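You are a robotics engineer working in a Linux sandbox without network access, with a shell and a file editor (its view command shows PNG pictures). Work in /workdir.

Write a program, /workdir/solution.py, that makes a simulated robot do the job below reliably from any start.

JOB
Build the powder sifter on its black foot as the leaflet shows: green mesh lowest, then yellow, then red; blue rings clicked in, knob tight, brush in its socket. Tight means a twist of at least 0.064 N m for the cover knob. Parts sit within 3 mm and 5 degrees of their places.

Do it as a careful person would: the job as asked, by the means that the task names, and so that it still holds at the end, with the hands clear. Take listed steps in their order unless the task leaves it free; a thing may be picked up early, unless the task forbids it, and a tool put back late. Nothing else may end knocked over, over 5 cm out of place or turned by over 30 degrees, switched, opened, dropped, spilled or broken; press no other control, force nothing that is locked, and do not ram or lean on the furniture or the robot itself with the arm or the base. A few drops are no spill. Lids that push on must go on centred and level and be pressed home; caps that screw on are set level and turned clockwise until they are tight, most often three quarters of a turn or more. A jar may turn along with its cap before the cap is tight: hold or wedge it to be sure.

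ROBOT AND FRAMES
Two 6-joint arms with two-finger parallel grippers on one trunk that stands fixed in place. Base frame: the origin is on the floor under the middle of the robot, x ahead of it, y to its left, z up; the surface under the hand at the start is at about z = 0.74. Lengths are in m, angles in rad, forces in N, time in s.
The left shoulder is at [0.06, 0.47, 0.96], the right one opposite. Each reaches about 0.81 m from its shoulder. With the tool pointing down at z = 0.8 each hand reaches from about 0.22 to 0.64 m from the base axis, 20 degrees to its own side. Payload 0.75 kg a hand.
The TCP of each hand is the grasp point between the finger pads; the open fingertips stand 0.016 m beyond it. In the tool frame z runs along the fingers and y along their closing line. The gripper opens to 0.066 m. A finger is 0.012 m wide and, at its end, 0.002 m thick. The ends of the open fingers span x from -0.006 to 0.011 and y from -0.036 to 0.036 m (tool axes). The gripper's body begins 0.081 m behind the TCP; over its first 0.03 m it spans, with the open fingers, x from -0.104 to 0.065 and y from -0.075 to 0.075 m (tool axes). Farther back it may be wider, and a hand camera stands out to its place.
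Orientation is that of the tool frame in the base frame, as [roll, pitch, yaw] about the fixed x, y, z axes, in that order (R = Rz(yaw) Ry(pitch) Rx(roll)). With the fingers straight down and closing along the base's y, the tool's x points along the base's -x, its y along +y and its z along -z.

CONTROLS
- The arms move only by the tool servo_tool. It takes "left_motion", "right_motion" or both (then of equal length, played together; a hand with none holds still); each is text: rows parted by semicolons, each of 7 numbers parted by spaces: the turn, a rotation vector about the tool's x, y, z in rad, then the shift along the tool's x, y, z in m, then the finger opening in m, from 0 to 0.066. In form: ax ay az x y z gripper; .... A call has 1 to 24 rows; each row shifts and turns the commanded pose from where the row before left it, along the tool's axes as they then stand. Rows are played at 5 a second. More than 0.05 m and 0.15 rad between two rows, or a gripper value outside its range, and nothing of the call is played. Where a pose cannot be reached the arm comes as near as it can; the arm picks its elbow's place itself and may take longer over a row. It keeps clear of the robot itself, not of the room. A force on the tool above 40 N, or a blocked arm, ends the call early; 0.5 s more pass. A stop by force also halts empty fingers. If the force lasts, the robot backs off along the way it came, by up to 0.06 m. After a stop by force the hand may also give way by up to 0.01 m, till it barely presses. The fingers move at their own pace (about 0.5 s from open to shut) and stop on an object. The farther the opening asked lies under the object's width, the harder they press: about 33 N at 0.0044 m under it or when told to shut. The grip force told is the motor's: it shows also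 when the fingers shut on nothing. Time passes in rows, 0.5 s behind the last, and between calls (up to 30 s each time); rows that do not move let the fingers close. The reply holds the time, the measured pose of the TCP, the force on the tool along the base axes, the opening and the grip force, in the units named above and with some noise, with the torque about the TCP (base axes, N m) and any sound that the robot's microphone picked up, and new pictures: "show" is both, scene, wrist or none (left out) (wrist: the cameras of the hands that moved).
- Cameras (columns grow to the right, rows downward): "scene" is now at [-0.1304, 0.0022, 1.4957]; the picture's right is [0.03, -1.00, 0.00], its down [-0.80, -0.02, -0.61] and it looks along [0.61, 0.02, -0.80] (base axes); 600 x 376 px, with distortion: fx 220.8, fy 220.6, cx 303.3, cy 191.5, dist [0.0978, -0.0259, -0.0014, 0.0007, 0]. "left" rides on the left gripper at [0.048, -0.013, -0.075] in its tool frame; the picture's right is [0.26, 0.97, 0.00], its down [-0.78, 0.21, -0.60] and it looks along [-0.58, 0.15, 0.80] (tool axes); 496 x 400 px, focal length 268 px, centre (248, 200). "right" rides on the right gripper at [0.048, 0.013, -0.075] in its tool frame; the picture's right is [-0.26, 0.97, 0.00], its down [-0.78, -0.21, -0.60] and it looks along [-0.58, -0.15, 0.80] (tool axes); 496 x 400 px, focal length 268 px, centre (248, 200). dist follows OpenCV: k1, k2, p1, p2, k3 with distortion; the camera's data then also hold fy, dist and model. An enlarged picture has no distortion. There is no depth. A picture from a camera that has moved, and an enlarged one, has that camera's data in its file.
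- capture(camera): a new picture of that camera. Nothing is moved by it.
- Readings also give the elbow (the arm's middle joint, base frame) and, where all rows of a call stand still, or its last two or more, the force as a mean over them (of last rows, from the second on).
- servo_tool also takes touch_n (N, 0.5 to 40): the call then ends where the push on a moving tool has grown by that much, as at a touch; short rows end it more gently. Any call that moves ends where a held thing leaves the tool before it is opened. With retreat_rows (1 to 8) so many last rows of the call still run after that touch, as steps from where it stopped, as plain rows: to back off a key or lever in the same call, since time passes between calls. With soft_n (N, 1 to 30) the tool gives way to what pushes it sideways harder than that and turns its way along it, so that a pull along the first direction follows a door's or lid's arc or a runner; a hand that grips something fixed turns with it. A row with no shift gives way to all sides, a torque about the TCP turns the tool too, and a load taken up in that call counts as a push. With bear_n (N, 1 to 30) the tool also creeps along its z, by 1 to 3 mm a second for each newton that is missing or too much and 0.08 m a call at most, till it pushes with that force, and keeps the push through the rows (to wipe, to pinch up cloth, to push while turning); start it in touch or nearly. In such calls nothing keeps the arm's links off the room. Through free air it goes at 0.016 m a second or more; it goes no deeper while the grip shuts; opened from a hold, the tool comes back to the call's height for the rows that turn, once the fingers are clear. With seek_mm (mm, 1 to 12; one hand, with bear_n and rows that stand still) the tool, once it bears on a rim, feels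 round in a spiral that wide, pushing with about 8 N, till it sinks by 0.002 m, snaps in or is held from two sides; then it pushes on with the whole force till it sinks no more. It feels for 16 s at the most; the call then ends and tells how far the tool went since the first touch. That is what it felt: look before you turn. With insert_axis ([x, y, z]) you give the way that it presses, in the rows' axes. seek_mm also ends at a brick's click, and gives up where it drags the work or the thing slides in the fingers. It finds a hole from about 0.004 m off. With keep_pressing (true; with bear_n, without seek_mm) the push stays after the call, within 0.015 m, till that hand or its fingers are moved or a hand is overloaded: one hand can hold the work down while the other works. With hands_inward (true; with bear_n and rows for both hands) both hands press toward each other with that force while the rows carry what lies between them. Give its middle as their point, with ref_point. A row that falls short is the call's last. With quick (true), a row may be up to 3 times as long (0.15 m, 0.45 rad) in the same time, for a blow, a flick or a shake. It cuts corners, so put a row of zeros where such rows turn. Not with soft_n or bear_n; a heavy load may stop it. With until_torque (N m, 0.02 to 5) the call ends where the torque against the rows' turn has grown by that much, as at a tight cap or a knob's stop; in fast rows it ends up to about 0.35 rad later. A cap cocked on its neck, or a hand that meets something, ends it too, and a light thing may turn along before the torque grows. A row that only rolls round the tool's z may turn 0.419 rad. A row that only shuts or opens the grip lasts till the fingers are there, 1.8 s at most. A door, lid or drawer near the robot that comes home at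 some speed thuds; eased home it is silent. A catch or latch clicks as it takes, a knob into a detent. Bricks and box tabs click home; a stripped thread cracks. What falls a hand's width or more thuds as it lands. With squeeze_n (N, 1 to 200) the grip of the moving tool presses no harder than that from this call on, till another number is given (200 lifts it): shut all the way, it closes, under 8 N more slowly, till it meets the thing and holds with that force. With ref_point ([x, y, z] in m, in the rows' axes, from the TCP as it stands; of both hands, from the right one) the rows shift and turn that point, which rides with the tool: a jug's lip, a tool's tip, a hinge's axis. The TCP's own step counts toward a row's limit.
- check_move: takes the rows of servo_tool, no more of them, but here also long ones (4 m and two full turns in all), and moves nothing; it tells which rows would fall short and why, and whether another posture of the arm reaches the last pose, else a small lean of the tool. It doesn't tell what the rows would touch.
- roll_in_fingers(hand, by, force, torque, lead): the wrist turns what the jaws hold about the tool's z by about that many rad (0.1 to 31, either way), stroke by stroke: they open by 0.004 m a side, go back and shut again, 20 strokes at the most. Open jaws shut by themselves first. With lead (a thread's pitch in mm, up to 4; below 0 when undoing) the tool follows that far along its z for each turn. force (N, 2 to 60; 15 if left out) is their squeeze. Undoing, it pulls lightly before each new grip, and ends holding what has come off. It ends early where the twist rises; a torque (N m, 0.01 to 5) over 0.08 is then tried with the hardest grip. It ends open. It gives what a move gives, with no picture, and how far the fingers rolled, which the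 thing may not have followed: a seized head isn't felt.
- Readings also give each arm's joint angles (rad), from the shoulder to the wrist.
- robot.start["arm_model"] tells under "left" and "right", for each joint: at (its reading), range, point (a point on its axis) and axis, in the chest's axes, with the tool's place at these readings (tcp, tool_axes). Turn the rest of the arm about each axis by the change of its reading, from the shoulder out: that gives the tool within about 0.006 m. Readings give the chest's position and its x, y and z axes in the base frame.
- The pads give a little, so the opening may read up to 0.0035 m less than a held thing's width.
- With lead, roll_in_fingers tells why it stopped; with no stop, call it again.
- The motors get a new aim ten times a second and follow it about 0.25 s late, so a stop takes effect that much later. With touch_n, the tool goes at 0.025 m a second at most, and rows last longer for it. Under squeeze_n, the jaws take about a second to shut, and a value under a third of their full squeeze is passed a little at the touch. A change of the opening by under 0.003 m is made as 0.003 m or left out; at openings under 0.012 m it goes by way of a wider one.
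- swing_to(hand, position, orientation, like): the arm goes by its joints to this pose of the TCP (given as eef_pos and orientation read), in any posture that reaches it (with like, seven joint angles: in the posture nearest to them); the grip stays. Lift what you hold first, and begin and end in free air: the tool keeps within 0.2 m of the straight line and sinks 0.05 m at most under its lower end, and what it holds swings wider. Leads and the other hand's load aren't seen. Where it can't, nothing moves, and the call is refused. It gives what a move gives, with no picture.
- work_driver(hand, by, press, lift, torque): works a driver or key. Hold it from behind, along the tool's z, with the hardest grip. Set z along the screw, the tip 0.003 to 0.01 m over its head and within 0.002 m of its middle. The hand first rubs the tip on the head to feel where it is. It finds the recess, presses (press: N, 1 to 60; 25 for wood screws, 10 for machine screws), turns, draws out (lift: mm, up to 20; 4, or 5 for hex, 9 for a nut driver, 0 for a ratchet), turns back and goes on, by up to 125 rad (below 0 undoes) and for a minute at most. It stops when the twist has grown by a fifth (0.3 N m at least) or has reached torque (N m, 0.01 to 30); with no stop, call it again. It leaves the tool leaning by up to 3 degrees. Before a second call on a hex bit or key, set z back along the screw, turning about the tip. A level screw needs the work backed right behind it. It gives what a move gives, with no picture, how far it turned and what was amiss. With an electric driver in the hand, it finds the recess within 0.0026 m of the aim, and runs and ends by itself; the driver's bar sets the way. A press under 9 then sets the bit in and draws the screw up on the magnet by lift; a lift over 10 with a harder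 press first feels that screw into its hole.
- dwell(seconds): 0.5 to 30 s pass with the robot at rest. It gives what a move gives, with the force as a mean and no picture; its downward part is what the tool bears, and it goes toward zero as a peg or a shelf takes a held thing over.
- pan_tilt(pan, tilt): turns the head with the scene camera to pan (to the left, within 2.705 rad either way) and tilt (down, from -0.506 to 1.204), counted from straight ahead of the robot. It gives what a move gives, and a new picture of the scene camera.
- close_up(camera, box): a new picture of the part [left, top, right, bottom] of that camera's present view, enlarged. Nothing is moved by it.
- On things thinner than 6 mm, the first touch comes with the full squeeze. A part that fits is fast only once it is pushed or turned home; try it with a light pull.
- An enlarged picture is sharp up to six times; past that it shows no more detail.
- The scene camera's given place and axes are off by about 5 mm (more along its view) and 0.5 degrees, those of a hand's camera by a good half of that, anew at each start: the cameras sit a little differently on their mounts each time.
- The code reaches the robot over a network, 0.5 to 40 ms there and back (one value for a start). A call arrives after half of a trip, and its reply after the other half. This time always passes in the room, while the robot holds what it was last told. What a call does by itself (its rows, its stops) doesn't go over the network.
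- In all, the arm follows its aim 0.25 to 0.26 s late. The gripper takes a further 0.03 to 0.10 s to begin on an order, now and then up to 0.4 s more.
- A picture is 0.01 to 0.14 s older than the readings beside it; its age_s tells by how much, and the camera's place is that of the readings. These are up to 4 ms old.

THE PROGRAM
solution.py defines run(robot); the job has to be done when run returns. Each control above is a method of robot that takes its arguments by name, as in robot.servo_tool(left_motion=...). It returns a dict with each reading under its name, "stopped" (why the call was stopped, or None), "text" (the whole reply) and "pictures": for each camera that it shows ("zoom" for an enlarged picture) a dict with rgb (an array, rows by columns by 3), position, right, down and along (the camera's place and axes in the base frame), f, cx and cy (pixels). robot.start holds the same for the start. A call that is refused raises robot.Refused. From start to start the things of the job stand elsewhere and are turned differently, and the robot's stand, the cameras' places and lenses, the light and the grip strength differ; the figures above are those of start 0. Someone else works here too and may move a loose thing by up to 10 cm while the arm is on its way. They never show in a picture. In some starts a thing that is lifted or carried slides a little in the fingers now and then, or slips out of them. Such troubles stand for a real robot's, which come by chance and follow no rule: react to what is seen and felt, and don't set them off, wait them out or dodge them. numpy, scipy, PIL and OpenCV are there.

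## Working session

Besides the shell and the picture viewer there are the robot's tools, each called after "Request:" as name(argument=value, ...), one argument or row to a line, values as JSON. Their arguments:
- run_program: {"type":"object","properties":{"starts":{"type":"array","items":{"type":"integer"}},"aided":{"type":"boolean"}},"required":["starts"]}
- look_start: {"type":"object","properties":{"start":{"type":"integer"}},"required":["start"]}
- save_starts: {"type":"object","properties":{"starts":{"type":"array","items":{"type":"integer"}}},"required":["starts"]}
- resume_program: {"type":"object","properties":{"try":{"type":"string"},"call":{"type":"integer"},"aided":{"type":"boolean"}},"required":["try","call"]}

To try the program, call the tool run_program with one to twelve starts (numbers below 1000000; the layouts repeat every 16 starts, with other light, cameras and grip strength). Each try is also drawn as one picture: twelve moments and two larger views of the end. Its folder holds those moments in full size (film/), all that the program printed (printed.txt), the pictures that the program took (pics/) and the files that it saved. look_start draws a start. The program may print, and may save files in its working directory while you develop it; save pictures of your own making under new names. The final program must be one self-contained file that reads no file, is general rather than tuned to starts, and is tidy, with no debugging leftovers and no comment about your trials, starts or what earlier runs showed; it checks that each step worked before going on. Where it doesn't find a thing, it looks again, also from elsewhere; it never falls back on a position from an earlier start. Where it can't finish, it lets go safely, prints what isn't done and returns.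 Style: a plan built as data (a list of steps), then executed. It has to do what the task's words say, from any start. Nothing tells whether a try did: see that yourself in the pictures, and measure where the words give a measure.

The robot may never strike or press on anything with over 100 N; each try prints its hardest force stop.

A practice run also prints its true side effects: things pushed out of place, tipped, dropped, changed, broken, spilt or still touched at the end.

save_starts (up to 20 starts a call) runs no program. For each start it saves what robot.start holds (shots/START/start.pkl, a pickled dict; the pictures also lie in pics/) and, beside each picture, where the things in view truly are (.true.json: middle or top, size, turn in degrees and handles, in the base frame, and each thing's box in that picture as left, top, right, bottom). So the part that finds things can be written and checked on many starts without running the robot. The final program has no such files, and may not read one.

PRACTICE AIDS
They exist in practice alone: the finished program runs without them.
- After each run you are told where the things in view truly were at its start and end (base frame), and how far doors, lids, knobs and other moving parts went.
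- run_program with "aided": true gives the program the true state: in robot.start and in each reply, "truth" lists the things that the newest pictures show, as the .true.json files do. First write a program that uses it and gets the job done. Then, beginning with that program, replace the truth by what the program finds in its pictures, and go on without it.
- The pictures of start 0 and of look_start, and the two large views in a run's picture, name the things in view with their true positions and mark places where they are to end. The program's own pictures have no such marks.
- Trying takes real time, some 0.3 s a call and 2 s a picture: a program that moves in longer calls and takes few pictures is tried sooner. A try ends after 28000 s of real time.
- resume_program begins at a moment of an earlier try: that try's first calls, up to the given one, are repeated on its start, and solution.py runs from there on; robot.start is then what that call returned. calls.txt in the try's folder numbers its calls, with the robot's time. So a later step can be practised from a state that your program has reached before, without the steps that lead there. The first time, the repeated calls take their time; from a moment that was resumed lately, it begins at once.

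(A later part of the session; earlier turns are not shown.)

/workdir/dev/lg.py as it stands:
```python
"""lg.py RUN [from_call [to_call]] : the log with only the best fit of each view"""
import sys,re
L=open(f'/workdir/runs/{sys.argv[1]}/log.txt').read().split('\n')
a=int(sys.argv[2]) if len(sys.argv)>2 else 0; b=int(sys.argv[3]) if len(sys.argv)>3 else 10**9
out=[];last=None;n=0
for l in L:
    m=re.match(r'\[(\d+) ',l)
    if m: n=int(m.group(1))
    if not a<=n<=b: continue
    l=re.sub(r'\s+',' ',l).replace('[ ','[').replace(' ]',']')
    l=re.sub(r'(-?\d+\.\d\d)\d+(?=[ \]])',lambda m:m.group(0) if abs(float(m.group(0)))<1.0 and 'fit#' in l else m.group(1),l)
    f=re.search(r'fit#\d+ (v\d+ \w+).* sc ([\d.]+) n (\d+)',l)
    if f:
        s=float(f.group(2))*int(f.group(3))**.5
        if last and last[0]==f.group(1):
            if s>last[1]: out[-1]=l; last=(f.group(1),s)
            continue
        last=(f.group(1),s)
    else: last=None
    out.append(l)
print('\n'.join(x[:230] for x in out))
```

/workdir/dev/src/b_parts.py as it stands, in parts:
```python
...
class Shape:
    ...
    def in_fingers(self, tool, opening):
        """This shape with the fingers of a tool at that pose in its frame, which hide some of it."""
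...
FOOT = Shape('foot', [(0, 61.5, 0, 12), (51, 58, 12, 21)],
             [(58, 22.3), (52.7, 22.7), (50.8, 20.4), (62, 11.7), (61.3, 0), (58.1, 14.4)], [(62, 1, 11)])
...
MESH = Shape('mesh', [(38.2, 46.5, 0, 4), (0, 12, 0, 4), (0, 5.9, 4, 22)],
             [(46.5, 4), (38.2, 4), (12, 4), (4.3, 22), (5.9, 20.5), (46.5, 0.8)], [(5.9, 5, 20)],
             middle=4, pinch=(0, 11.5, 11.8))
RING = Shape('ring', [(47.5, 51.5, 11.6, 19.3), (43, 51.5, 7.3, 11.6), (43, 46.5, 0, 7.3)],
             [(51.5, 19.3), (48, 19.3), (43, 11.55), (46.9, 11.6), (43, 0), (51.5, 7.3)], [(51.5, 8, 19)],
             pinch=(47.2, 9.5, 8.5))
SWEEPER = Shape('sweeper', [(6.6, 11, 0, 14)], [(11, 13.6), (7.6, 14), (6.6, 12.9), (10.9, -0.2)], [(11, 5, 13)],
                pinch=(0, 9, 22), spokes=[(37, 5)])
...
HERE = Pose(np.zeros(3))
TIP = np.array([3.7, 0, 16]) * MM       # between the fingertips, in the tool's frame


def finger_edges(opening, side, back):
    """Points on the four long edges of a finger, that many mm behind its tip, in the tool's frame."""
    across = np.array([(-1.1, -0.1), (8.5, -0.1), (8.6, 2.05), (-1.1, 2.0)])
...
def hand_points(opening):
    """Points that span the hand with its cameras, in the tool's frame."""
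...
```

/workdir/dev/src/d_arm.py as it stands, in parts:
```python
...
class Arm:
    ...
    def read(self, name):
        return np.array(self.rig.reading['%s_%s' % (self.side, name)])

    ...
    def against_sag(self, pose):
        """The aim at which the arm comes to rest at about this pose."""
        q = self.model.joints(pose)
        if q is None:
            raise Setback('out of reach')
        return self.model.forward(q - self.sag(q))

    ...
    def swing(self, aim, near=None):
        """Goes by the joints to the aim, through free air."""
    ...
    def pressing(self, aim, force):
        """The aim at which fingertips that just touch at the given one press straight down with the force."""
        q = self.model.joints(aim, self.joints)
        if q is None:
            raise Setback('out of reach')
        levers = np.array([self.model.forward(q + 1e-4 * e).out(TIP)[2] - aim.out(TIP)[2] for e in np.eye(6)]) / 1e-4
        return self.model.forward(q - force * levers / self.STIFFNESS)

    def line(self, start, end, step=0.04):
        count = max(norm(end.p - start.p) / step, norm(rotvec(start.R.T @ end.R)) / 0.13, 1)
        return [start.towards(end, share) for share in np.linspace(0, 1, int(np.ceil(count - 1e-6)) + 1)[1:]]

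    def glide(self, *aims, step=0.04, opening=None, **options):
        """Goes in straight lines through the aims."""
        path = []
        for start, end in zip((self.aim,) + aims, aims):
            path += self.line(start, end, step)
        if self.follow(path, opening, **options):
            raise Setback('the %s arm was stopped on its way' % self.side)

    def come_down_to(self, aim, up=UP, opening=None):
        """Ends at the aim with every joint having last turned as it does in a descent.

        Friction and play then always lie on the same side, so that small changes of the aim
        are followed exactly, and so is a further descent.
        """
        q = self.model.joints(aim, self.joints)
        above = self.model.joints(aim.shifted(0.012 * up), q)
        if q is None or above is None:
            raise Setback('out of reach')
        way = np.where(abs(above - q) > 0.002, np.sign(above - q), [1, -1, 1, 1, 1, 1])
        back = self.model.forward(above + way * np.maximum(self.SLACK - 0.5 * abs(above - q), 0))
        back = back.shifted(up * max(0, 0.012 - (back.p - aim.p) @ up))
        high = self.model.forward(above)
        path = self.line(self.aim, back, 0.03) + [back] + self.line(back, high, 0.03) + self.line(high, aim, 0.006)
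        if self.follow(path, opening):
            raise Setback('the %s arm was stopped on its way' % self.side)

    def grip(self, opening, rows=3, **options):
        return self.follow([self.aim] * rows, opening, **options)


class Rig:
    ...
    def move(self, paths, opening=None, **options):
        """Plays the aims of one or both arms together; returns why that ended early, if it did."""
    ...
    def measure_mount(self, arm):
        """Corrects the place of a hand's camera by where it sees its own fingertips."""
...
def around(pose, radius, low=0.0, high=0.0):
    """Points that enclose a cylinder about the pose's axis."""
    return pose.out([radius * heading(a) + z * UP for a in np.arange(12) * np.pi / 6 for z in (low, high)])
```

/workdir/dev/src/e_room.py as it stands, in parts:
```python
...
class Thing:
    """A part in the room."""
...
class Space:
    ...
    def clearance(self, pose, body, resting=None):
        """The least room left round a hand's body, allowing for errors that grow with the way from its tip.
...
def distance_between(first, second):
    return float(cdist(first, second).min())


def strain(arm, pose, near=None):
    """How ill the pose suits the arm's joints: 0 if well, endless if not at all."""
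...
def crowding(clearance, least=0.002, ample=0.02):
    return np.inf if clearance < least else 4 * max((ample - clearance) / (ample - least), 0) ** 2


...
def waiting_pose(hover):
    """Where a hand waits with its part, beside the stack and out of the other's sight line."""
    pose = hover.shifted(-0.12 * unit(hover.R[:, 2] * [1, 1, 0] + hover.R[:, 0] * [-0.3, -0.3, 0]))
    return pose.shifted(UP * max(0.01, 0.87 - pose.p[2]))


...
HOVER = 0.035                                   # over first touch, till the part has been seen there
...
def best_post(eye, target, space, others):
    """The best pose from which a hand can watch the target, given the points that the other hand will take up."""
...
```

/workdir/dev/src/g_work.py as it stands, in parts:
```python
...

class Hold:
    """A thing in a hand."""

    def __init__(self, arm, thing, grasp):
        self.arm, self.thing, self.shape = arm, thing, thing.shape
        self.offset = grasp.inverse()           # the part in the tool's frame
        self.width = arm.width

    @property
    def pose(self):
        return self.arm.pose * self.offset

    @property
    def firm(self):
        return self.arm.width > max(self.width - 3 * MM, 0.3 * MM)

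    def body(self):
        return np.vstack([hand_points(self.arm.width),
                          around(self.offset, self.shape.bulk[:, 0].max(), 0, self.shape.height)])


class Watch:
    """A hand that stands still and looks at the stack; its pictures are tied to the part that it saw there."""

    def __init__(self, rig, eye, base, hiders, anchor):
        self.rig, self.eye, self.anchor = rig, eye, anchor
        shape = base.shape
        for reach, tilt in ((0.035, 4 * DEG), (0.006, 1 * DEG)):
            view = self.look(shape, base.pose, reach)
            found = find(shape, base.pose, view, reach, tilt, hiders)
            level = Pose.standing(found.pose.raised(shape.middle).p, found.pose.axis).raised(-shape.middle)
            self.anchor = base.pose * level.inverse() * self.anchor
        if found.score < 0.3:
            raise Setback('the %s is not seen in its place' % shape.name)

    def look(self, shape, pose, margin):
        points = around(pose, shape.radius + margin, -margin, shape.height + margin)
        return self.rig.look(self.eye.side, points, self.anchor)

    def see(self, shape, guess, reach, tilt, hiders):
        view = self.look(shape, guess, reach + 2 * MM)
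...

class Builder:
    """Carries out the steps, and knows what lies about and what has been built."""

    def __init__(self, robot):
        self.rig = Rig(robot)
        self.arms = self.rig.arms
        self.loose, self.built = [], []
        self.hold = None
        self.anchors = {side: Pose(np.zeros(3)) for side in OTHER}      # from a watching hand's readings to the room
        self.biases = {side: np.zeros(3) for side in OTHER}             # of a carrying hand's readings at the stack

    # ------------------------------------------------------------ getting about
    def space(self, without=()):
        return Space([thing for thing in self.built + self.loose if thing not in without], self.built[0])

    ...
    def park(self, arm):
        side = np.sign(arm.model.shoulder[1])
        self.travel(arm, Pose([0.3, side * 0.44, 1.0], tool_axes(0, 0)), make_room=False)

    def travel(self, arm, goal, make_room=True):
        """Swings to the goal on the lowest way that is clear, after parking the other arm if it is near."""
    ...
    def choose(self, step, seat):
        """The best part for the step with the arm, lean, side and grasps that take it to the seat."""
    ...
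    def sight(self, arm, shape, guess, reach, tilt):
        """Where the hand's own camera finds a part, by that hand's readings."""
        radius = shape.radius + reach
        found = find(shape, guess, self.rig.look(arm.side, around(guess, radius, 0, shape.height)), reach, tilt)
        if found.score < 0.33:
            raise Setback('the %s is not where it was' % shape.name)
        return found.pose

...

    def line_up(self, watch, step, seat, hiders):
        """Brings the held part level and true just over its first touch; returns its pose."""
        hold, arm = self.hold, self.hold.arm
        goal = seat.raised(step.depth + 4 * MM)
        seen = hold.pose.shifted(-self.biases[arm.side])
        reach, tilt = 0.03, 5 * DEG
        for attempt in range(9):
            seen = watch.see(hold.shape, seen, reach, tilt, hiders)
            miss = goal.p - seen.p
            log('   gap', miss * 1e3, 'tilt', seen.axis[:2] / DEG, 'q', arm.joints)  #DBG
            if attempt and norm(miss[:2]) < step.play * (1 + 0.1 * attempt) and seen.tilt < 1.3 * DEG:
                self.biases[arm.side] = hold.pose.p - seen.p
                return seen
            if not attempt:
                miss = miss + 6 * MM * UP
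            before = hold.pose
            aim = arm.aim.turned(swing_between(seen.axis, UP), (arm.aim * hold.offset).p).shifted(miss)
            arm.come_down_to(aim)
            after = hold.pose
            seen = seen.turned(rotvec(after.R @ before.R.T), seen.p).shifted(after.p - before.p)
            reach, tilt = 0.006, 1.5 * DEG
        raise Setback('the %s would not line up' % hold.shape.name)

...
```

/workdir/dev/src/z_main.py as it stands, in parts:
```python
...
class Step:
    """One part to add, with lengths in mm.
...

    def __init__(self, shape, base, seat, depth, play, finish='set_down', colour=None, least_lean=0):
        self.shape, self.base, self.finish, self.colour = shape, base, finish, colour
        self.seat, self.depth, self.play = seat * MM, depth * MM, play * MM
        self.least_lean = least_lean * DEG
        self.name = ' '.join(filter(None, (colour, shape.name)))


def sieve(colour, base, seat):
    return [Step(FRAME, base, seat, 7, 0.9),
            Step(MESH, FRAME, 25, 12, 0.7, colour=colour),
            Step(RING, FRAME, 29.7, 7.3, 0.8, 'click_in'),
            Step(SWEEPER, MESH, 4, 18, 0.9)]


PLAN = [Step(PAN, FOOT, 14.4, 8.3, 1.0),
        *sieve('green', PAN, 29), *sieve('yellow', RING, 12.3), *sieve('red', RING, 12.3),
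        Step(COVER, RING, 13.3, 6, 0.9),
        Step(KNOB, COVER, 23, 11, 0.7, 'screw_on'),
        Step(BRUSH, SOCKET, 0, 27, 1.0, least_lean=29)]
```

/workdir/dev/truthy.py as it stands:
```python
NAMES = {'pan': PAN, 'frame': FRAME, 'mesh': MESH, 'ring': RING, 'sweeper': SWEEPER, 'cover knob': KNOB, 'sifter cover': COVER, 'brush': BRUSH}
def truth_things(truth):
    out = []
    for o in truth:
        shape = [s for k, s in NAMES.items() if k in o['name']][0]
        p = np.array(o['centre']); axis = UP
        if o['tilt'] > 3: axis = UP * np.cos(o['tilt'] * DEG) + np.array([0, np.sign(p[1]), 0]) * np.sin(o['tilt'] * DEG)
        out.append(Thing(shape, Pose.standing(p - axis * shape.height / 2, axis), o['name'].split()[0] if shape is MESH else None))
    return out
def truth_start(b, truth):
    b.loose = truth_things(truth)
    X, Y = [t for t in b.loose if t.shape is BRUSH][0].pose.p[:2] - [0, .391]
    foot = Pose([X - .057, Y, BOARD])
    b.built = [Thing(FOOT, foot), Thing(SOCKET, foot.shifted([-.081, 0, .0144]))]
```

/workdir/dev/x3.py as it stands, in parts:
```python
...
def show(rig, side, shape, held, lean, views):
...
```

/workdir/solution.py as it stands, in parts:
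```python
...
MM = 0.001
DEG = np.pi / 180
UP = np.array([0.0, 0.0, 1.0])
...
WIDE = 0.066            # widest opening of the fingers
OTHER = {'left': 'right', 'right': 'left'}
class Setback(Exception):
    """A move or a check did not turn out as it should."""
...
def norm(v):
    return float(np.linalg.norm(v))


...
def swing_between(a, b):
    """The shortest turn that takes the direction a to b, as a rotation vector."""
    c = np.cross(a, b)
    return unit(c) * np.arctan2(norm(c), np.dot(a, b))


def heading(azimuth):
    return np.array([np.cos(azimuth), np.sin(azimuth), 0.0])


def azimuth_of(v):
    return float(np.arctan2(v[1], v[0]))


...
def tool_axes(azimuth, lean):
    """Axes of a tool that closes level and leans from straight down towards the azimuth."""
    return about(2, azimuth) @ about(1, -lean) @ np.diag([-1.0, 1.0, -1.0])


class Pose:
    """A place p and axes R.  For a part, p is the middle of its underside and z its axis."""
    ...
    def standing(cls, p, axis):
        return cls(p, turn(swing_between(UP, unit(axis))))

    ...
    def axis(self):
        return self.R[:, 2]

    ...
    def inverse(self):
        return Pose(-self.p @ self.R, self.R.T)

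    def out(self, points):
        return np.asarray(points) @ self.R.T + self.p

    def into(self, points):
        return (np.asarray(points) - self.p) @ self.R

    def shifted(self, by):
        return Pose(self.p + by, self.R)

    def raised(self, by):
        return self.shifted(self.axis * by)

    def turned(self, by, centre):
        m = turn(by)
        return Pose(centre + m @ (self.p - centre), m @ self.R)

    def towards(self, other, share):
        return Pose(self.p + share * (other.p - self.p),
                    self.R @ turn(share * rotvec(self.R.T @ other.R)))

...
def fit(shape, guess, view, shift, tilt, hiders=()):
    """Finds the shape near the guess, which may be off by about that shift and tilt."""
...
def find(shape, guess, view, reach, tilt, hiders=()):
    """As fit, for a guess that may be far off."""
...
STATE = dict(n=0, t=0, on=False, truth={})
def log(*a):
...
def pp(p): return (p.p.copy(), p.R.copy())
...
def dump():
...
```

View /workdir/pics/m.png

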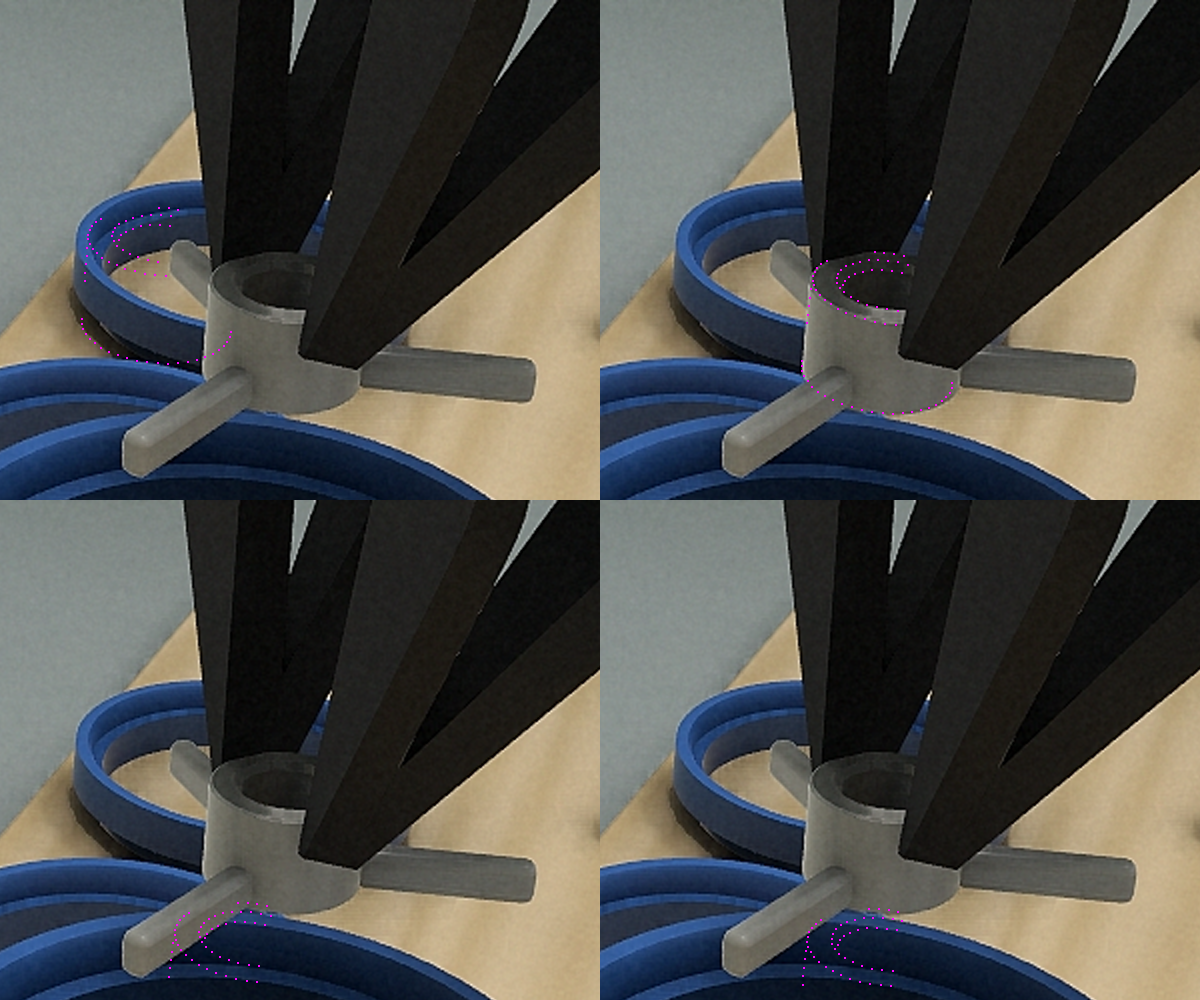

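```bash
cd /workdir/dev; python - <<'EOF'
def sub(p,a,b):
    s=open(p).read(); assert s.count(a)>=1,(p,a); open(p,'w').write(s.replace(a,b))
sub('src/d_arm.py','''        path = self.line(self.aim, back, 0.03) + [back] + self.line(back, high, 0.03) + self.line(high, aim, 0.006)
''','''        path = self.line(self.aim, back, 0.03) + [back] + self.line(back, high, 0.012)
        path += [high.towards(aim, share) for share in (0.45, 0.75, 0.92, 1)]
''')
sub('src/b_parts.py',"in the tool's frame\n\n\ndef finger_edges","in the tool's frame\nHEEL = np.array([8.5, 0, 16]) * MM      # their lowest edge when the tool leans\n\n\ndef finger_edges")
p='src/e_room.py'
open(p,'a').write('''

def best_press(arm, point, inward, space, others):
    """The best pose in which shut fingertips press on a point of a rim, heading about inward."""
    body = hand_points(0.0)
    options = []
    for swerve in np.arange(-50, 51, 10) * DEG:
        for lean in np.arange(30, 61, 6) * DEG:
            R = tool_axes(inward + swerve, lean)
            pose = Pose(point - R @ HEEL, R)
            cost = max(strain(arm, pose), strain(arm, pose.shifted(0.03 * UP)))
            if cost < np.inf:
                cost += crowding(space.clearance(pose, body), 0.005) + 1.5 * abs(swerve) + lean
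                options.append((cost + crowding(distance_between(pose.out(body), others), 0.025, 0.08), pose))
    cost, pose = min(options, key=lambda option: option[0], default=(np.inf, None))
    if cost == np.inf:
        raise Setback('there is no way to press with both hands')
    return pose
''')
p='src/g_work.py'
s=open(p).read()
a=s.index('class Hold:'); b=s.index('class Builder:')
s=s[:a]+'''class Hold:
    """A thing in a hand."""

    def __init__(self, arm, thing, grasp):
        self.arm, self.thing = arm, thing
        self.shape = thing.shape.in_fingers(grasp, max(arm.width, thing.shape.thickness - MM))
        self.offset = grasp.inverse()           # the part in the tool's frame
        self.width = arm.width

    @property
    def pose(self):
        return self.arm.pose * self.offset

    @property
    def firm(self):
        return self.arm.width > max(self.width - 3 * MM, 0.3 * MM)

    def body(self):
        return np.vstack([hand_points(self.arm.width),
                          around(self.offset, self.shape.bulk[:, 0].max(), 0, self.shape.height)])


class Eye:
    """A hand's camera, whose pictures an anchor ties to a part of the stack that they show."""

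    def __init__(self, rig, side):
        self.rig, self.side = rig, side
        self.anchor = HERE                      # from that hand's readings to the room

    def look(self, margin, *things):
        points = [around(thing.pose, thing.shape.radius + margin, -margin, thing.shape.height + margin) for thing in things]
        return self.rig.look(self.side, np.vstack(points), self.anchor)

    def tie(self, view, thing, found):
        """Moves the anchor, and the view with it, so that the thing is where it was found."""
        if found.score < 0.28:
            raise Setback('the %s is not seen in its place' % thing.shape.name)
        change = thing.pose * Pose.standing(found.pose.p, found.pose.axis).inverse()
        self.anchor, view.pose = change * self.anchor, change * view.pose
        view.blinds = [(shape, change * pose) for shape, pose in view.blinds]

    def settle_on(self, landmark, base, hiders):
        """Ties the anchor to a large part, and then to the middle of the base."""
        for reach, tilt in ((0.035, 4 * DEG), (0.006, 1 * DEG)):
            view = self.look(reach, landmark)
            self.tie(view, landmark, find(landmark.shape, landmark.pose, view, reach, tilt, apart(hiders, landmark)))
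        if base is not landmark:
            view = self.look(0.012, base)
            found = fit(base.shape, base.pose, [view], np.array([3, 3, 0.1]) * MM, 0.05 * DEG, apart(hiders, base))
            self.tie(view, base, found)


def apart(hiders, thing):
    return [(shape, pose) for shape, pose in hiders if pose is not thing.pose]


class Placing:
    """A held part on its way to its seat, seen by the other hand's camera and, if small, by its own too."""

    def __init__(self, step, base, hold, watcher, own, hiders):
        self.step, self.base, self.hold, self.arm = step, base, hold, hold.arm
        self.watcher, self.own, self.hiders = watcher, own, hiders
        self.seat = base.pose.raised(step.seat)
        self.seen = None

    def see(self):
        """Finds the held part anew; returns the way from it to its seat."""
        hold, reach, tilt = self.hold, *((0.03, 5 * DEG) if self.seen is None else (0.006, 2 * DEG))
        if not hold.firm:
            raise Setback('the %s has slipped out' % hold.shape.name)
        held = Thing(hold.shape, self.own.anchor * hold.pose)
        if hold.shape.radius > 0.03:
            found = find(hold.shape, held.pose, self.watcher.look(reach + 2 * MM, held), reach, tilt, self.hiders)
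            tool = found.pose * hold.offset.inverse()
            self.own.anchor = self.own.anchor.shifted(tool.p - (self.own.anchor * self.arm.pose).p)
        else:
            view = self.own.look(reach, self.base, held)
            hiders = apart(self.hiders, self.base)
            view.blinds.append((hold.thing.shape, held.pose))
            self.own.tie(view, self.base, find(self.base.shape, self.base.pose, view, reach, tilt, hiders))
            view.blinds.pop()
            held.pose = self.own.anchor * hold.pose
            found = fit(hold.shape, held.pose, [self.watcher.look(0.01, held), view], 2.5 * MM, 3 * DEG, self.hiders)
        if found.score < 0.25:
            raise Setback('the %s is not seen in the fingers' % hold.shape.name)
        hold.offset = (self.own.anchor * self.arm.pose).inverse() * found.pose
        self.seen = found.pose
        log('   gap', (self.seat.p - self.seen.p) * 1e3, 'tilt', self.seen.axis[:2] / DEG, self.arm.read('wrist_force'))  #DBG
        return self.seat.p - self.seen.p

    def shift(self, by):
        """The aim shifted by a vector of the room."""
        return self.arm.aim.shifted(by @ self.own.anchor.R)

    def line_up(self):
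        """Brings the part level and true just over its first touch."""
        step = self.step
        for attempt in range(9):
            miss = self.see() + UP * (step.depth + (4 if attempt else 10) * MM)
            if attempt and norm(miss[:2]) < step.play * (1 + 0.1 * attempt) and self.seen.tilt < step.slant:
                return
            aim = self.shift(miss)
            level = swing_between(self.seen.axis, UP) @ self.own.anchor.R
            self.arm.come_down_to(aim.turned(level, (aim * self.hold.offset).p))
        raise Setback('the %s would not line up' % step.name)

    def lower(self, left):
        """Lowers the part till it is about that far from its seat, or goes no farther; returns how far it is."""
        height = self.seen.p[2] - self.seat.p[2]
        for _ in range(4):
            self.arm.glide(self.shift(UP * (left - height)), step=0.003)
            before, height = height, -self.see()[2]
            if height < left + 1.2 * MM or height > before - 0.5 * MM:
                break
        return height


'''+s[b:]
s=s.replace('''        self.anchors = {side: Pose(np.zeros(3)) for side in OTHER}      # from a watching hand's readings to the room
        self.biases = {side: np.zeros(3) for side in OTHER}             # of a carrying hand's readings at the stack
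''','''        self.watchers = {side: Eye(self.rig, side) for side in OTHER}   # of a hand that stands back from the stack
        self.carriers = {side: Eye(self.rig, side) for side in OTHER}   # of a hand that is over it
''')
a=s.index('    def line_up(self, watch')
s=s[:a]+'''    def topmost(self, shape):
        return [thing for thing in self.built if thing.shape is shape][-1]

    def assemble(self, step):
        """Takes a part, sets it on its seat and checks that it sits there."""
        base = self.topmost(step.base)
        seat = base.pose.raised(step.seat)
        choice = self.choose(step, seat)
        if choice is None:
            raise Setback('no way to carry the %s' % step.shape.name)
        thing, arm, pick, put = choice
        other = self.arms[OTHER[arm.side]]
        own, watcher = self.carriers[arm.side], self.watchers[other.side]
        log('plan', arm.side, 'lean %.0f' % (np.arccos(-pick.R[2, 2]) / DEG), thing.pose.p)  #DBG
        hover = seat.raised(step.depth + HOVER) * put
        body = hand_points(step.shape.thickness)
        taken = np.vstack([pose.out(body) for pose in (seat * put, hover, waiting_pose(hover))])
        post = best_post(other, seat.p + UP * (step.depth + 0.5 * step.shape.middle), self.space(), taken)

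        self.pick(arm, thing, pick)
        bias = own.anchor.into(hover.p) - hover.p
        self.travel(arm, waiting_pose(hover).shifted(bias))
        self.travel(other, post, make_room=False)
        if other.opening != WIDE:
            other.grip(WIDE, 2)
        hiders = [(part.shape, part.pose) for part in self.built]
        watcher.settle_on(self.topmost(step.landmark), base, hiders)
        arm.swing(arm.against_sag(hover.shifted(bias)))
        placing = Placing(step, base, self.hold, watcher, own, hiders)
        placing.line_up()
        getattr(self, step.finish)(placing)
        self.hold = None
        arm.glide(arm.aim.shifted(UP * (step.shape.height - step.shape.pinch_height + step.depth + 0.02)), step=0.015)
        self.travel(arm, waiting_pose(hover), make_room=False)
        if norm(other.pose.p - post.p) > 0.02:
            self.travel(other, post, make_room=False)
            other.grip(WIDE, 2)
            watcher.settle_on(self.topmost(step.landmark), base, hiders + [(step.shape, seat)])
        placed = Thing(step.shape, seat, thing.colour)
        seen = find(step.shape, seat, watcher.look(0.01, placed), 0.008, 3 * DEG, hiders).pose
        log('SEATED', step.shape.name, (seen.p - seat.p) * 1e3, seen.axis[:2] / DEG)  #DBG
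        self.built.append(placed)

    def set_down(self, placing):
        placing.lower(1.5 * MM)
        placing.arm.grip(placing.step.shape.thickness + 12 * MM)

    def click_in(self, placing):
        """Lowers a ring, and presses it home with the holding hand on one side and the other hand opposite."""
        arm, seat = placing.arm, placing.seat
        other, eye = self.arms[OTHER[arm.side]], placing.watcher
        height = placing.lower(2.5 * MM)
        rests = {arm: placing.shift(UP * (1.5 * MM - height))}
        tool = placing.own.anchor * arm.pose
        inward = azimuth_of(tool.out(TIP) - seat.p)
        spot = RING.height * UP - 49.5 * MM * heading(inward)
        press = best_press(other, seat.p + spot, inward, self.space(self.built), tool.out(hand_points(arm.width)))
        hover = (eye.anchor.inverse() * press).shifted(0.022 * UP)
        other.swing(other.against_sag(hover.raised(-0.07)))
        other.glide(other.against_sag(hover), step=0.02, opening=0.0)
        ring = eye.anchor.inverse() * seat.raised(height)
        for attempt in range(3):
            ring = self.sight(other, placing.hold.shape.turned_to(tool, seat), ring, 0.02, 3 * DEG)
            miss = ring.out(spot) - other.pose.out(HEEL)
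            log('   presser miss', miss * 1e3)  #DBG
            if attempt and norm(np.cross(miss, ring.axis)) < 2.5 * MM:
                break
            other.come_down_to(other.aim.shifted(miss + 0.01 * ring.axis))
        rests[other] = other.aim.shifted(miss + (1.5 * MM - height) * UP)
        self.rig.move({hand: [hand.aim.towards(rest, share) for share in (0.4, 0.7, 0.9, 1)] for hand, rest in rests.items()})
        for force in (3, 6, 9, 12, 15, 18, 21):
            aims = {hand: hand.pressing(rest, force) for hand, rest in rests.items()}
            self.rig.move({hand: [hand.aim.towards(aim, 0.5), aim, aim, aim] for hand, aim in aims.items()})
            log('   press', force, *[(h.side, h.pose.p * 1e3, h.read('wrist_force')) for h in rests])  #DBG
            if 'click' in self.rig.reading['text']:
                break
        self.rig.move({hand: [hand.aim.towards(rest, share) for share in (0.5, 1, 1)] for hand, rest in rests.items()})
        other.glide(other.aim.shifted(0.02 * UP), other.aim.shifted(0.02 * UP).raised(-0.07), step=0.025)
        arm.grip(RING.thickness + 12 * MM)

    def screw_on(self, placing):
        placing.lower(4 * MM)
        raise Setback('knob')
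'''
s=s.replace("placing.hold.shape.turned_to(tool, seat)","RING.in_fingers(seat.inverse() * tool, arm.width)")
open(p,'w').write(s)
p='src/z_main.py'
s=open(p).read()
s=s.replace('''finish='set_down', colour=None, least_lean=0):
''','''finish='set_down', colour=None, least_lean=0, landmark=None):
''').replace('''        self.least_lean = least_lean * DEG
''','''        self.least_lean, self.landmark = least_lean * DEG, landmark or base
        self.slant = (1.3 if shape.radius > 0.03 else 2.5) * DEG
''').replace("Step(SWEEPER, MESH, 4, 18, 0.9)","Step(SWEEPER, MESH, 4, 18, 0.9, landmark=RING)").replace("least_lean=29)","least_lean=29, landmark=FOOT)").replace("'screw_on')","'screw_on', least_lean=35)")
open(p,'w').write(s)
EOF
cat > x5_body.py <<'EOF'

def save_state(b, k):
    import pickle
    st = dict(k=k, call=STATE['n'], loose=[(t.shape.name, pp(t.pose), t.colour) for t in b.loose], built=[(t.shape.name, pp(t.pose), t.colour) for t in b.built],
              arms={s: (pp(a.aim), a.opening, pp(a.mount)) for s, a in b.arms.items()}, watchers={s: pp(e.anchor) for s, e in b.watchers.items()}, carriers={s: pp(e.anchor) for s, e in b.carriers.items()})
    pickle.dump(st, open('state%02d.pkl' % k, 'wb'))
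def run(robot):
    b = Builder(robot)
    truth_start(b, robot.start['truth'])
    for arm in b.arms.values():
        b.park(arm)
        b.rig.measure_mount(arm)
    for k, step in enumerate(PLAN[:6]):
        log('STEP', k, step.name); save_state(b, k)
        b.assemble(step)
EOF
cat truthy.py x5_body.py > x5.py; python build.py dev x5.py; python -m pyflakes ../solution.py 2>&1 | head
```

```text
python3.13: No module named pyflakes
```

Request:
run_program(
  starts=[6,10],
  aided=true,
)

```text
start 6: the program ran to its end; ended at 221 s after 212 calls; force stops 0; side effects: none; picture: runs/012_start6/film.png
truly, at the start (base frame, m): sifter pan middle [0.55, 0.125, 0.77], turned -90.0 degrees; sifter frame middle [0.303, 0.089, 0.77], turned 139.0 degrees; green fine mesh middle [0.278, -0.106, 0.763], turned -12.0 degrees; lump sweeper middle [0.44, 0.182, 0.759], turned -90.0 degrees; sifter frame middle [0.33, 0.253, 0.77], turned -90.0 degrees; yellow medium mesh middle [0.372, -0.438, 0.763], turned 10.0 degrees; lump sweeper middle [0.467, 0.415, 0.759], turned -177.0 degrees; sifter frame middle [0.339, 0.41, 0.77], turned 127.0 degrees; red coarse mesh middle [0.316, -0.252, 0.763], turned 91.0 degrees; lump sweeper middle [0.392, -0.134, 0.759], turned -32.0 degrees; sifter cover middle [0.558, 0.292, 0.769], turned 8.0 degrees; sieve brush middle [0.55, 0.381, 0.811], turned -90.0 degrees; blue clamp ring middle [0.55, -0.145, 0.762], turned -90.0 degrees; blue clamp ring middle [0.55, -0.273, 0.762], turned -90.0 degrees; blue clamp ring middle [0.526, -0.466, 0.76], turned 6.0 degrees; cover knob middle [0.431, -0.316, 0.761], turned 48.0 degrees
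truly, at the end (base frame, m): sifter pan middle [0.49, -0.011, 0.784], turned -119.0 degrees; sifter frame middle [0.491, -0.01, 0.814], turned -167.0 degrees; green fine mesh middle [0.492, -0.01, 0.831], turned 77.0 degrees; lump sweeper middle [0.44, 0.182, 0.759], turned -90.0 degrees; sifter frame middle [0.491, -0.01, 0.856], turned 7.0 degrees; yellow medium mesh middle [0.372, -0.438, 0.763], turned 10.0 degrees; lump sweeper middle [0.467, 0.415, 0.759], turned -177.0 degrees; sifter frame middle [0.339, 0.41, 0.77], turned 127.0 degrees; red coarse mesh middle [0.316, -0.252, 0.763], turned 91.0 degrees; lump sweeper middle [0.495, -0.003, 0.831], turned 70.0 degrees; sifter cover middle [0.558, 0.292, 0.769], turned 8.0 degrees; sieve brush middle [0.55, 0.381, 0.811], turned -90.0 degrees; blue clamp ring middle [0.55, -0.145, 0.762], turned -90.0 degrees; blue clamp ring middle [0.55, -0.273, 0.762], turned -90.0 degrees; blue clamp ring middle [0.491, -0.01, 0.834], turned 141.0 degrees; cover knob middle [0.431, -0.316, 0.761], turned 48.0 degrees

start 10: the program ran to its end; ended at 189 s after 172 calls; force stops 0; side effects: none; picture: runs/012_start10/film.png
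truly, at the start (base frame, m): sifter pan middle [0.504, 0.293, 0.77], turned 178.0 degrees; sifter frame middle [0.331, 0.054, 0.77], turned -2.0 degrees; green fine mesh middle [0.368, -0.085, 0.763], turned -70.0 degrees; lump sweeper middle [0.436, 0.154, 0.759], turned -104.0 degrees; sifter frame middle [0.363, 0.284, 0.77], turned 136.0 degrees; yellow medium mesh middle [0.379, -0.418, 0.761], turned 129.0 degrees; lump sweeper middle [0.521, 0.436, 0.759], turned 139.0 degrees; sifter frame middle [0.337, 0.487, 0.766], turned 69.0 degrees; red coarse mesh middle [0.346, -0.211, 0.763], turned 86.0 degrees; lump sweeper middle [0.481, -0.126, 0.759], turned -153.0 degrees; sifter cover middle [0.647, 0.337, 0.769], turned 12.0 degrees; sieve brush middle [0.6, 0.431, 0.811], turned -90.0 degrees; blue clamp ring middle [0.6, -0.095, 0.762], turned -90.0 degrees; blue clamp ring middle [0.6, -0.223, 0.762], turned -90.0 degrees; blue clamp ring middle [0.597, -0.389, 0.762], turned 79.0 degrees; cover knob middle [0.44, -0.239, 0.761], turned 52.0 degrees
truly, at the end (base frame, m): sifter pan middle [0.54, 0.038, 0.784], turned -90.0 degrees; sifter frame middle [0.541, 0.038, 0.814], turned 139.0 degrees; green fine mesh middle [0.542, 0.038, 0.831], turned -6.0 degrees; lump sweeper middle [0.381, 0.122, 0.759], turned -122.0 degrees; sifter frame middle [0.363, 0.284, 0.77], turned 136.0 degrees; yellow medium mesh middle [0.379, -0.418, 0.761], turned 129.0 degrees; lump sweeper middle [0.521, 0.436, 0.759], turned 139.0 degrees; sifter frame middle [0.337, 0.488, 0.766], turned 69.0 degrees; red coarse mesh middle [0.346, -0.211, 0.763], turned 86.0 degrees; lump sweeper middle [0.481, -0.126, 0.759], turned -153.0 degrees; sifter cover middle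 [0.647, 0.337, 0.769], turned 12.0 degrees; sieve brush middle [0.6, 0.431, 0.811], turned -90.0 degrees; blue clamp ring middle [0.6, -0.095, 0.762], turned -90.0 degrees; blue clamp ring middle [0.541, 0.038, 0.834], turned 7.0 degrees; blue clamp ring middle [0.597, -0.389, 0.762], turned 79.0 degrees; cover knob middle [0.44, -0.239, 0.761], turned 52.0 degrees
.py", line 1127, in pick
    raise Setback('the %s was missed' % shape.name)
<run_path>.Setback: the sweeper was missed
```

```bash
cd /workdir/dev; python lg.py 012_start6 100 185 | grep -v travel; echo; python lg.py 012_start10 100 | grep -v -E "travel|fit.*(ring|frame)" | head -50
```

```text
[100 106s] fit#63 v35 ring p [0.5302 -0.4656 0.7514] d [0.1 0.2 0.2] ax [-1.5 -12.8] sc 0.54 n 567 err 0.18 0.15
[103 109s] fit#64 v36 ring p [0.5282 -0.4625 0.7523] d [-0.3 1. 2.6] ax [-1.4 -13.2] sc 0.57 n 314 err 0.27 0.26
[103 109s] miss [-5.65 3.75 -2.43] q [0.05 0.49 1.80 -0.21 0.82 1.77]
[105 111s] fit#65 v37 ring p [0.528 -0.4626 0.7524] d [-0.4 -1.1 0.6] ax [-1.4 -13.1] sc 0.57 n 278 err 0.28 0.25
[105 111s] miss [-0.55 -0.22 0.00] q [0.06 0.49 1.81 -0.20 0.82 1.77]
[107 113s] at grasp [-0.17 0.75 -0.36] [1. 0.2 2.5]
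[108 114s] width 0.0077
[112 119s] fit#66 v38 frame p [0.4919 -0.0086 0.7944] d [-0.3 0.3 0.7] ax [0.2 -0.1] sc 0.49 n 384 err 0.26 0.16
[113 119s] fit#69 v39 frame p [0.4923 -0.0097 0.7952] d [0.7 0.2 0.5] ax [0. -0.] sc 0.57 n 394 err 0.17 0.10
[115 121s] fit#70 v40 ring p [0.494 -0.009 0.8702] d [-0.8 1.3 0.3] ax [0.7 1.1] sc 0.62 n 501 err 0.24 0.10
[115 121s] gap [-1.02 -0.99 -45.09] tilt [0.67 1.11] [-13.3 -11.7 -1.7]
[117 123s] fit#73 v41 ring p [0.4937 -0.0081 0.8399] d [0.6 0.1 -0.] ax [-0.2 -0.2] sc 0.61 n 521 err 0.14 0.07
[117 123s] gap [-0.66 -1.90 -14.81] tilt [-0.21 -0.15] [6.1 6.6 0.9]
[119 125s] fit#74 v42 ring p [0.4933 -0.009 0.8395] d [-0. 0.1 0.1] ax [-0.1 -0.1] sc 0.61 n 521 err 0.14 0.07
[119 125s] gap [-0.30 -0.95 -14.36] tilt [-0.09 -0.05] [4.6 4.3 1.9]
[121 127s] fit#75 v43 ring p [0.4933 -0.0105 0.8384] d [-0. 0.2 -0.] ax [0.2 -0.2] sc 0.61 n 520 err 0.14 0.07
[121 127s] gap [-0.27 0.54 -13.27] tilt [0.15 -0.17] [-2. -1.8 2.2]
[123 129s] fit#76 v44 ring p [0.4943 -0.01 0.8309] d [0.2 -0.2 -0.1] ax [-0.2 -0.4] sc 0.57 n 522 err 0.15 0.08
[123 129s] gap [-1.27 -0.03 -5.84] tilt [-0.15 -0.38] [2.4 2.1 3.8]
[125 130s] fit#77 v45 ring p [0.4938 -0.0098 0.8271] d [-0.1 0.2 0.2] ax [-0.2 -0.3] sc 0.58 n 521 err 0.15 0.08
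[125 130s] gap [-0.75 -0.17 -2.02] tilt [-0.19 -0.28] [1.5 1.5 2.8]
[128 134s] fit#78 v46 ring p [0.4955 -0.0043 0.8233] d [1. -1.4 0.3] ax [1.3 0.6] sc 0.58 n 496 err 0.14 0.07
[128 134s] presser miss [2.96 3.26 -27.72]
[130 136s] fit#81 v47 ring p [0.4962 -0.0039 0.8234] d [0.3 -0.6 0.4] ax [1.4 0.4] sc 0.55 n 456 err 0.16 0.07
[130 136s] presser miss [-0.72 4.79 -13.22]
[132 138s] fit#84 v48 ring p [0.4963 -0.0038 0.8235] d [0.1 0.1 0.1] ax [1.5 0.5] sc 0.57 n 435 err 0.17 0.07
[132 138s] presser miss [-0.10 1.34 -11.63]
[134 141s] press 3 ('right', array([523.7, -38.3, 852.2]), array([4. , 3.4, 7.5])) ('left', array([450.1, 32.6, 859.3]), array([-1.9, 1.9, 6.7]))
[135 143s] TEXT servo_tool ['heard: snap']
[135 143s] press 6 ('right', array([523.4, -38.6, 851.2]), array([1.9, 1.3, 7.5])) ('left', array([450.5, 33.3, 857.8]), array([-0.4, 2. , 8.8]))
[136 144s] press 9 ('right', array([523.2, -38.9, 851.2]), array([7. , 6.3, 11.4])) ('left', array([450.5, 32.9, 857.8]), array([-1.2, -0.4, 10.8]))
[137 145s] press 12 ('right', array([522.6, -39.6, 850.9]), array([-3. , -2.5, 8.6])) ('left', array([450.2, 33.2, 857.8]), array([0.8, -0.3, 13.9]))
[138 146s] press 15 ('right', array([522.6, -39.6, 850.8]), array([9. , 8.1, 14.9])) ('left', array([450.2, 33.5, 857.6]), array([-1.4, 2.5, 16.5]))
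[139 148s] press 18 ('right', array([522.2, -40.1, 850.8]), array([-1.7, -0.8, 13.8])) ('left', array([450.5, 33.4, 857.6]), array([-0.5, 2.5, 19.5]))
[140 149s] press 21 ('right', array([521.5, -40.3, 850.8]), array([-3.7, -1.6, 15.6])) ('left', array([450.7, 33.7, 857.6]), array([0.9, 0.3, 21.8]))
[148 160s] fit#87 v49 frame p [0.4932 -0.0092 0.7991] d [-2.9 7. -5.8] ax [-0.7 2.7] sc 0.34 n 314 err 0.41 0.25
[149 160s] fit#90 v50 frame p [0.4932 -0.0112 0.7932] d [0.9 -2.3 -0.5] ax [0.4 -0.4] sc 0.40 n 71 err 0.50 0.35
[150 160s] fit#92 v51 ring p [0.4933 -0.0108 0.8235] d [0.6 -1.4 -0.7] ax [0.2 -2.3] sc 0.65 n 498 err 0.17 0.09
[150 160s] SEATED ring [0.26 -0.84 -1.58] [0.21 -2.27]
[150 160s] STEP 4 sweeper
[150 160s] choice 0.7180394173286522
[150 160s] plan right lean 22 [0.39 -0.13 0.75]
[153 164s] fit#93 v52 sweeper p [0.3872 -0.1228 0.7531] d [-1.3 5.3 7.3] ax [-2.1 -0.5] sc 0.63 n 210 err 0.38 0.46
[156 168s] fit#96 v53 sweeper p [0.3853 -0.1228 0.7529] d [-0.1 0.2 0.4] ax [-2. -0.5] sc 0.63 n 343 err 0.13 0.21
[156 168s] miss [-2.09 -2.78 -3.51] q [0.97 0.71 1.43 -0.41 1.14 2.14]
[158 170s] fit#99 v54 sweeper p [0.385 -0.1229 0.753] d [0.2 0.1 0.1] ax [-1.9 -0.6] sc 0.63 n 342 err 0.13 0.21
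[158 170s] miss [-0.75 -0.85 -0.76] q [0.97 0.70 1.45 -0.42 1.12 2.15]
[160 172s] at grasp [0.57 -0.47 -0.45] [-2.5 -2.4 4.8]
[161 174s] width 0.0195
[165 178s] fit#103 v55 ring p [0.4929 -0.013 0.8254] d [3.2 -7.6 7.1] ax [0.1 -2.2] sc 0.59 n 502 err 0.38 0.15
[166 178s] fit#105 v56 ring p [0.4935 -0.0095 0.8245] d [-0.3 -0.4 0.5] ax [-0. -0.1] sc 0.65 n 564 err 0.17 0.07
[167 178s] fit#106 v57 mesh p [0.4937 -0.0099 0.8204] d [0.7 0.1 -0.] ax [0. -0.] sc 0.49 n 172 err 0.20 0.07
[169 180s] fit#107 v58 mesh p [0.4976 -0.0086 0.8205] d [-0.2 0.1 -2.5] ax [-1.4 0.1] sc 0.50 n 120 err 0.47 0.78
[170 180s] fit#110 v58 sweeper p [0.4883 -0.0107 0.8799] d [-0.4 -0.3 0.] ax [2.3 0.7] sc 0.47 n 211 err 0.13 0.47
[170 180s] gap [4.68 0.67 -55.52] tilt [2.25 0.66] [-11.7 -11.1 -1.8]
[172 182s] fit#111 v60 mesh p [0.4921 -0.0092 0.8204] d [-0.3 -0.1 -0.1] ax [0. -0.1] sc 0.49 n 183 err 0.18 0.29
[173 182s] fit#112 v60 sweeper p [0.497 -0.0084 0.8575] d [0. 0.2 0.2] ax [-0.6 -2.4] sc 0.50 n 262 err 0.08 0.40
[173 182s] gap [-4.01 -1.64 -33.10] tilt [-0.64 -2.44] [2.3 2.5 2.8]
[175 185s] fit#113 v62 mesh p [0.4927 -0.0102 0.8205] d [-0.3 -0.2 0.1] ax [0. -0.2] sc 0.46 n 142 err 0.19 0.50
[176 185s] fit#114 v62 sweeper p [0.4926 -0.0104 0.8467] d [0.1 -0. -0.1] ax [-0.9 1.7] sc 0.47 n 259 err 0.08 0.43
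[176 185s] gap [0.41 0.42 -22.25] tilt [-0.94 1.70] [1.5 1.8 3.4]
[178 187s] fit#115 v64 mesh p [0.492 -0.01 0.8207] d [0.2 -0.5 0.9] ax [0. 0.] sc 0.51 n 143 err 0.16 0.31
[179 187s] fit#116 v64 sweeper p [0.493 -0.0107 0.8261] d [-0.2 -0.4 0.4] ax [-0.8 1.6] sc 0.56 n 198 err 0.09 0.44
[179 187s] gap [-0.04 0.70 -1.65] tilt [-0.82 1.55] [1.6 2.5 4.2]
[183 191s] fit#117 v66 sweeper p [0.4933 -0.0097 0.8254] d [0.2 0.6 0.5] ax [0. 0.4] sc 0.58 n 188 err 0.90 0.39
[183 191s] SEATED sweeper [0.29 0.26 0.98] [0.03 0.42]
[183 191s] STEP 5 frame
[183 191s] choice 0.7853981633974483
[183 191s] plan left lean 30 [0.33 0.25 0.75]

[100 107s] fit#61 v35 mesh p [0.5446 0.0405 0.82] d [-0.3 1.1 -0.1] ax [-0. -0.1] sc 0.46 n 291 err 0.50 0.18
[100 107s] SEATED mesh [1.64 0.51 -0.39] [-0.01 -0.13]
[100 107s] STEP 3 ring
[100 107s] choice 1.3887564231083078
[100 107s] plan right lean 41 [0.6 -0.22 0.75]
[106 115s] miss [3.35 -4.61 1.46] q [0.65 1.00 0.98 -0.63 1.38 1.99]
[108 117s] miss [1.22 -0.69 1.11] q [0.65 0.99 1.00 -0.65 1.36 2.00]
[110 119s] at grasp [0.17 0.17 0.85] [-9.1 -6.4 3.3]
[111 120s] width 0.007
[120 130s] gap [-2.75 -9.49 -38.73] tilt [-2.87 3.28] [-12.2 -12.8 0.2]
[122 132s] gap [0.32 -1.82 -16.62] tilt [0.40 -0.36] [3.7 2.7 1.3]
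[124 134s] gap [-0.80 1.22 -12.47] tilt [0.08 -0.04] [-0.2 0.1 1.7]
[126 136s] gap [-0.89 -0.21 -14.14] tilt [-0.36 0.36] [-2.7 -3.3 1.6]
[128 138s] gap [-1.02 -0.70 -4.75] tilt [-0.56 0.20] [0.7 0.2 3.1]
[130 139s] gap [-0.87 -0.49 -2.06] tilt [-0.56 0.22] [1.2 1.3 1.8]
[133 143s] presser miss [-9.99 -2.72 -23.19]
[135 146s] presser miss [-2.34 2.63 -15.59]
[137 148s] presser miss [-0.92 0.15 -7.98]
[139 151s] press 3 ('right', array([568.7, -7.4, 853.4]), array([2.6, 3.3, 5.6])) ('left', array([497.6, 81.3, 865.4]), array([1.1, -1.5, 5.4]))
[140 152s] press 6 ('right', array([568.6, -7.8, 853.]), array([9.6, 8.8, 8.5])) ('left', array([497.5, 81.7, 865.1]), array([2.1, 0. , 8.8]))
[141 154s] TEXT servo_tool ['heard: snap']
[141 154s] press 9 ('right', array([567.3, -8.4, 852.2]), array([1.9, 0.5, 8.9])) ('left', array([497.2, 82.1, 864.]), array([-2.8, 1.2, 9.9]))
[142 155s] press 12 ('right', array([567.2, -9.1, 852.]), array([4.4, 2.6, 10.7])) ('left', array([494.9, 85.7, 855.8]), array([-1.9, 2.5, 9.7]))
[143 156s] press 15 ('right', array([567. , -9.9, 852.2]), array([2.3, 3.2, 13.6])) ('left', array([492. , 89.6, 840.5]), array([0. , 1. , 1.8]))
[144 158s] press 18 ('right', array([566.4, -9.9, 852.2]), array([10.7, 10.1, 15.5])) ('left', array([490. , 91.4, 836.]), array([-0.7, 0.3, 2.4]))
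[145 159s] press 21 ('right', array([565.8, -10.3, 852.1]), array([7.1, 6.8, 19.6])) ('left', array([488.6, 93.5, 831.]), array([-1.1, 0.8, 2.2]))
[155 170s] SEATED ring [0.24 -0.58 -0.78] [0.01 -0.51]
[155 170s] STEP 4 sweeper
[155 170s] choice 1.0201588625891989
[155 170s] plan left lean 30 [0.43 0.15 0.75]
[158 173s] fit#95 v53 sweeper p [0.4401 0.1564 0.7515] d [1.3 1.3 2.] ax [-0.1 1.] sc 0.57 n 194 err 0.44 0.53
[161 176s] fit#98 v54 sweeper p [0.4398 0.1584 0.7522] d [0.9 0.6 0.8] ax [-0.8 0.7] sc 0.66 n 342 err 0.13 0.19
[161 176s] miss [-2.19 2.01 -2.72] q [0.48 0.81 1.27 0.51 1.28 -2.17]
[163 178s] fit#101 v55 sweeper p [0.4398 0.1588 0.7521] d [0. 0.4 -0.] ax [-0.7 0.7] sc 0.68 n 346 err 0.12 0.18
[163 178s] miss [3.33 -0.98 2.54] q [0.49 0.81 1.30 0.50 1.27 -2.17]
[165 181s] fit#104 v56 sweeper p [0.4398 0.1586 0.7522] d [0.2 0.1 -0.3] ax [-0.8 0.7] sc 0.67 n 337 err 0.13 0.19
[165 181s] miss [-3.75 2.33 -2.68] q [0.49 0.81 1.28 0.50 1.26 -2.17]
[167 183s] fit#107 v57 sweeper p [0.44 0.159 0.752] d [-0. 0.1 0.2] ax [-0.8 0.7] sc 0.67 n 349 err 0.12 0.18
[167 183s] miss [3.15 -1.71 1.89] q [0.48 0.81 1.30 0.50 1.27 -2.17]
[169 186s] at grasp [-2.63 1.46 -0.54] [-5.8 3.3 2.8]
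[170 187s] width 0.0
[172 189s] Traceback (most recent call last):
 File "solution.py", line 1296, in run
 try: main(Spy(robot))
 ~~~~^^^^^^^^^^^^
 File "solution.py", line 1330, in run
 b.assemble(step)
 ~~~~~~~~~~^^^^^^
 File "solution.py", line 1153, in assemble
 self.pick(arm, thing, pick)
```

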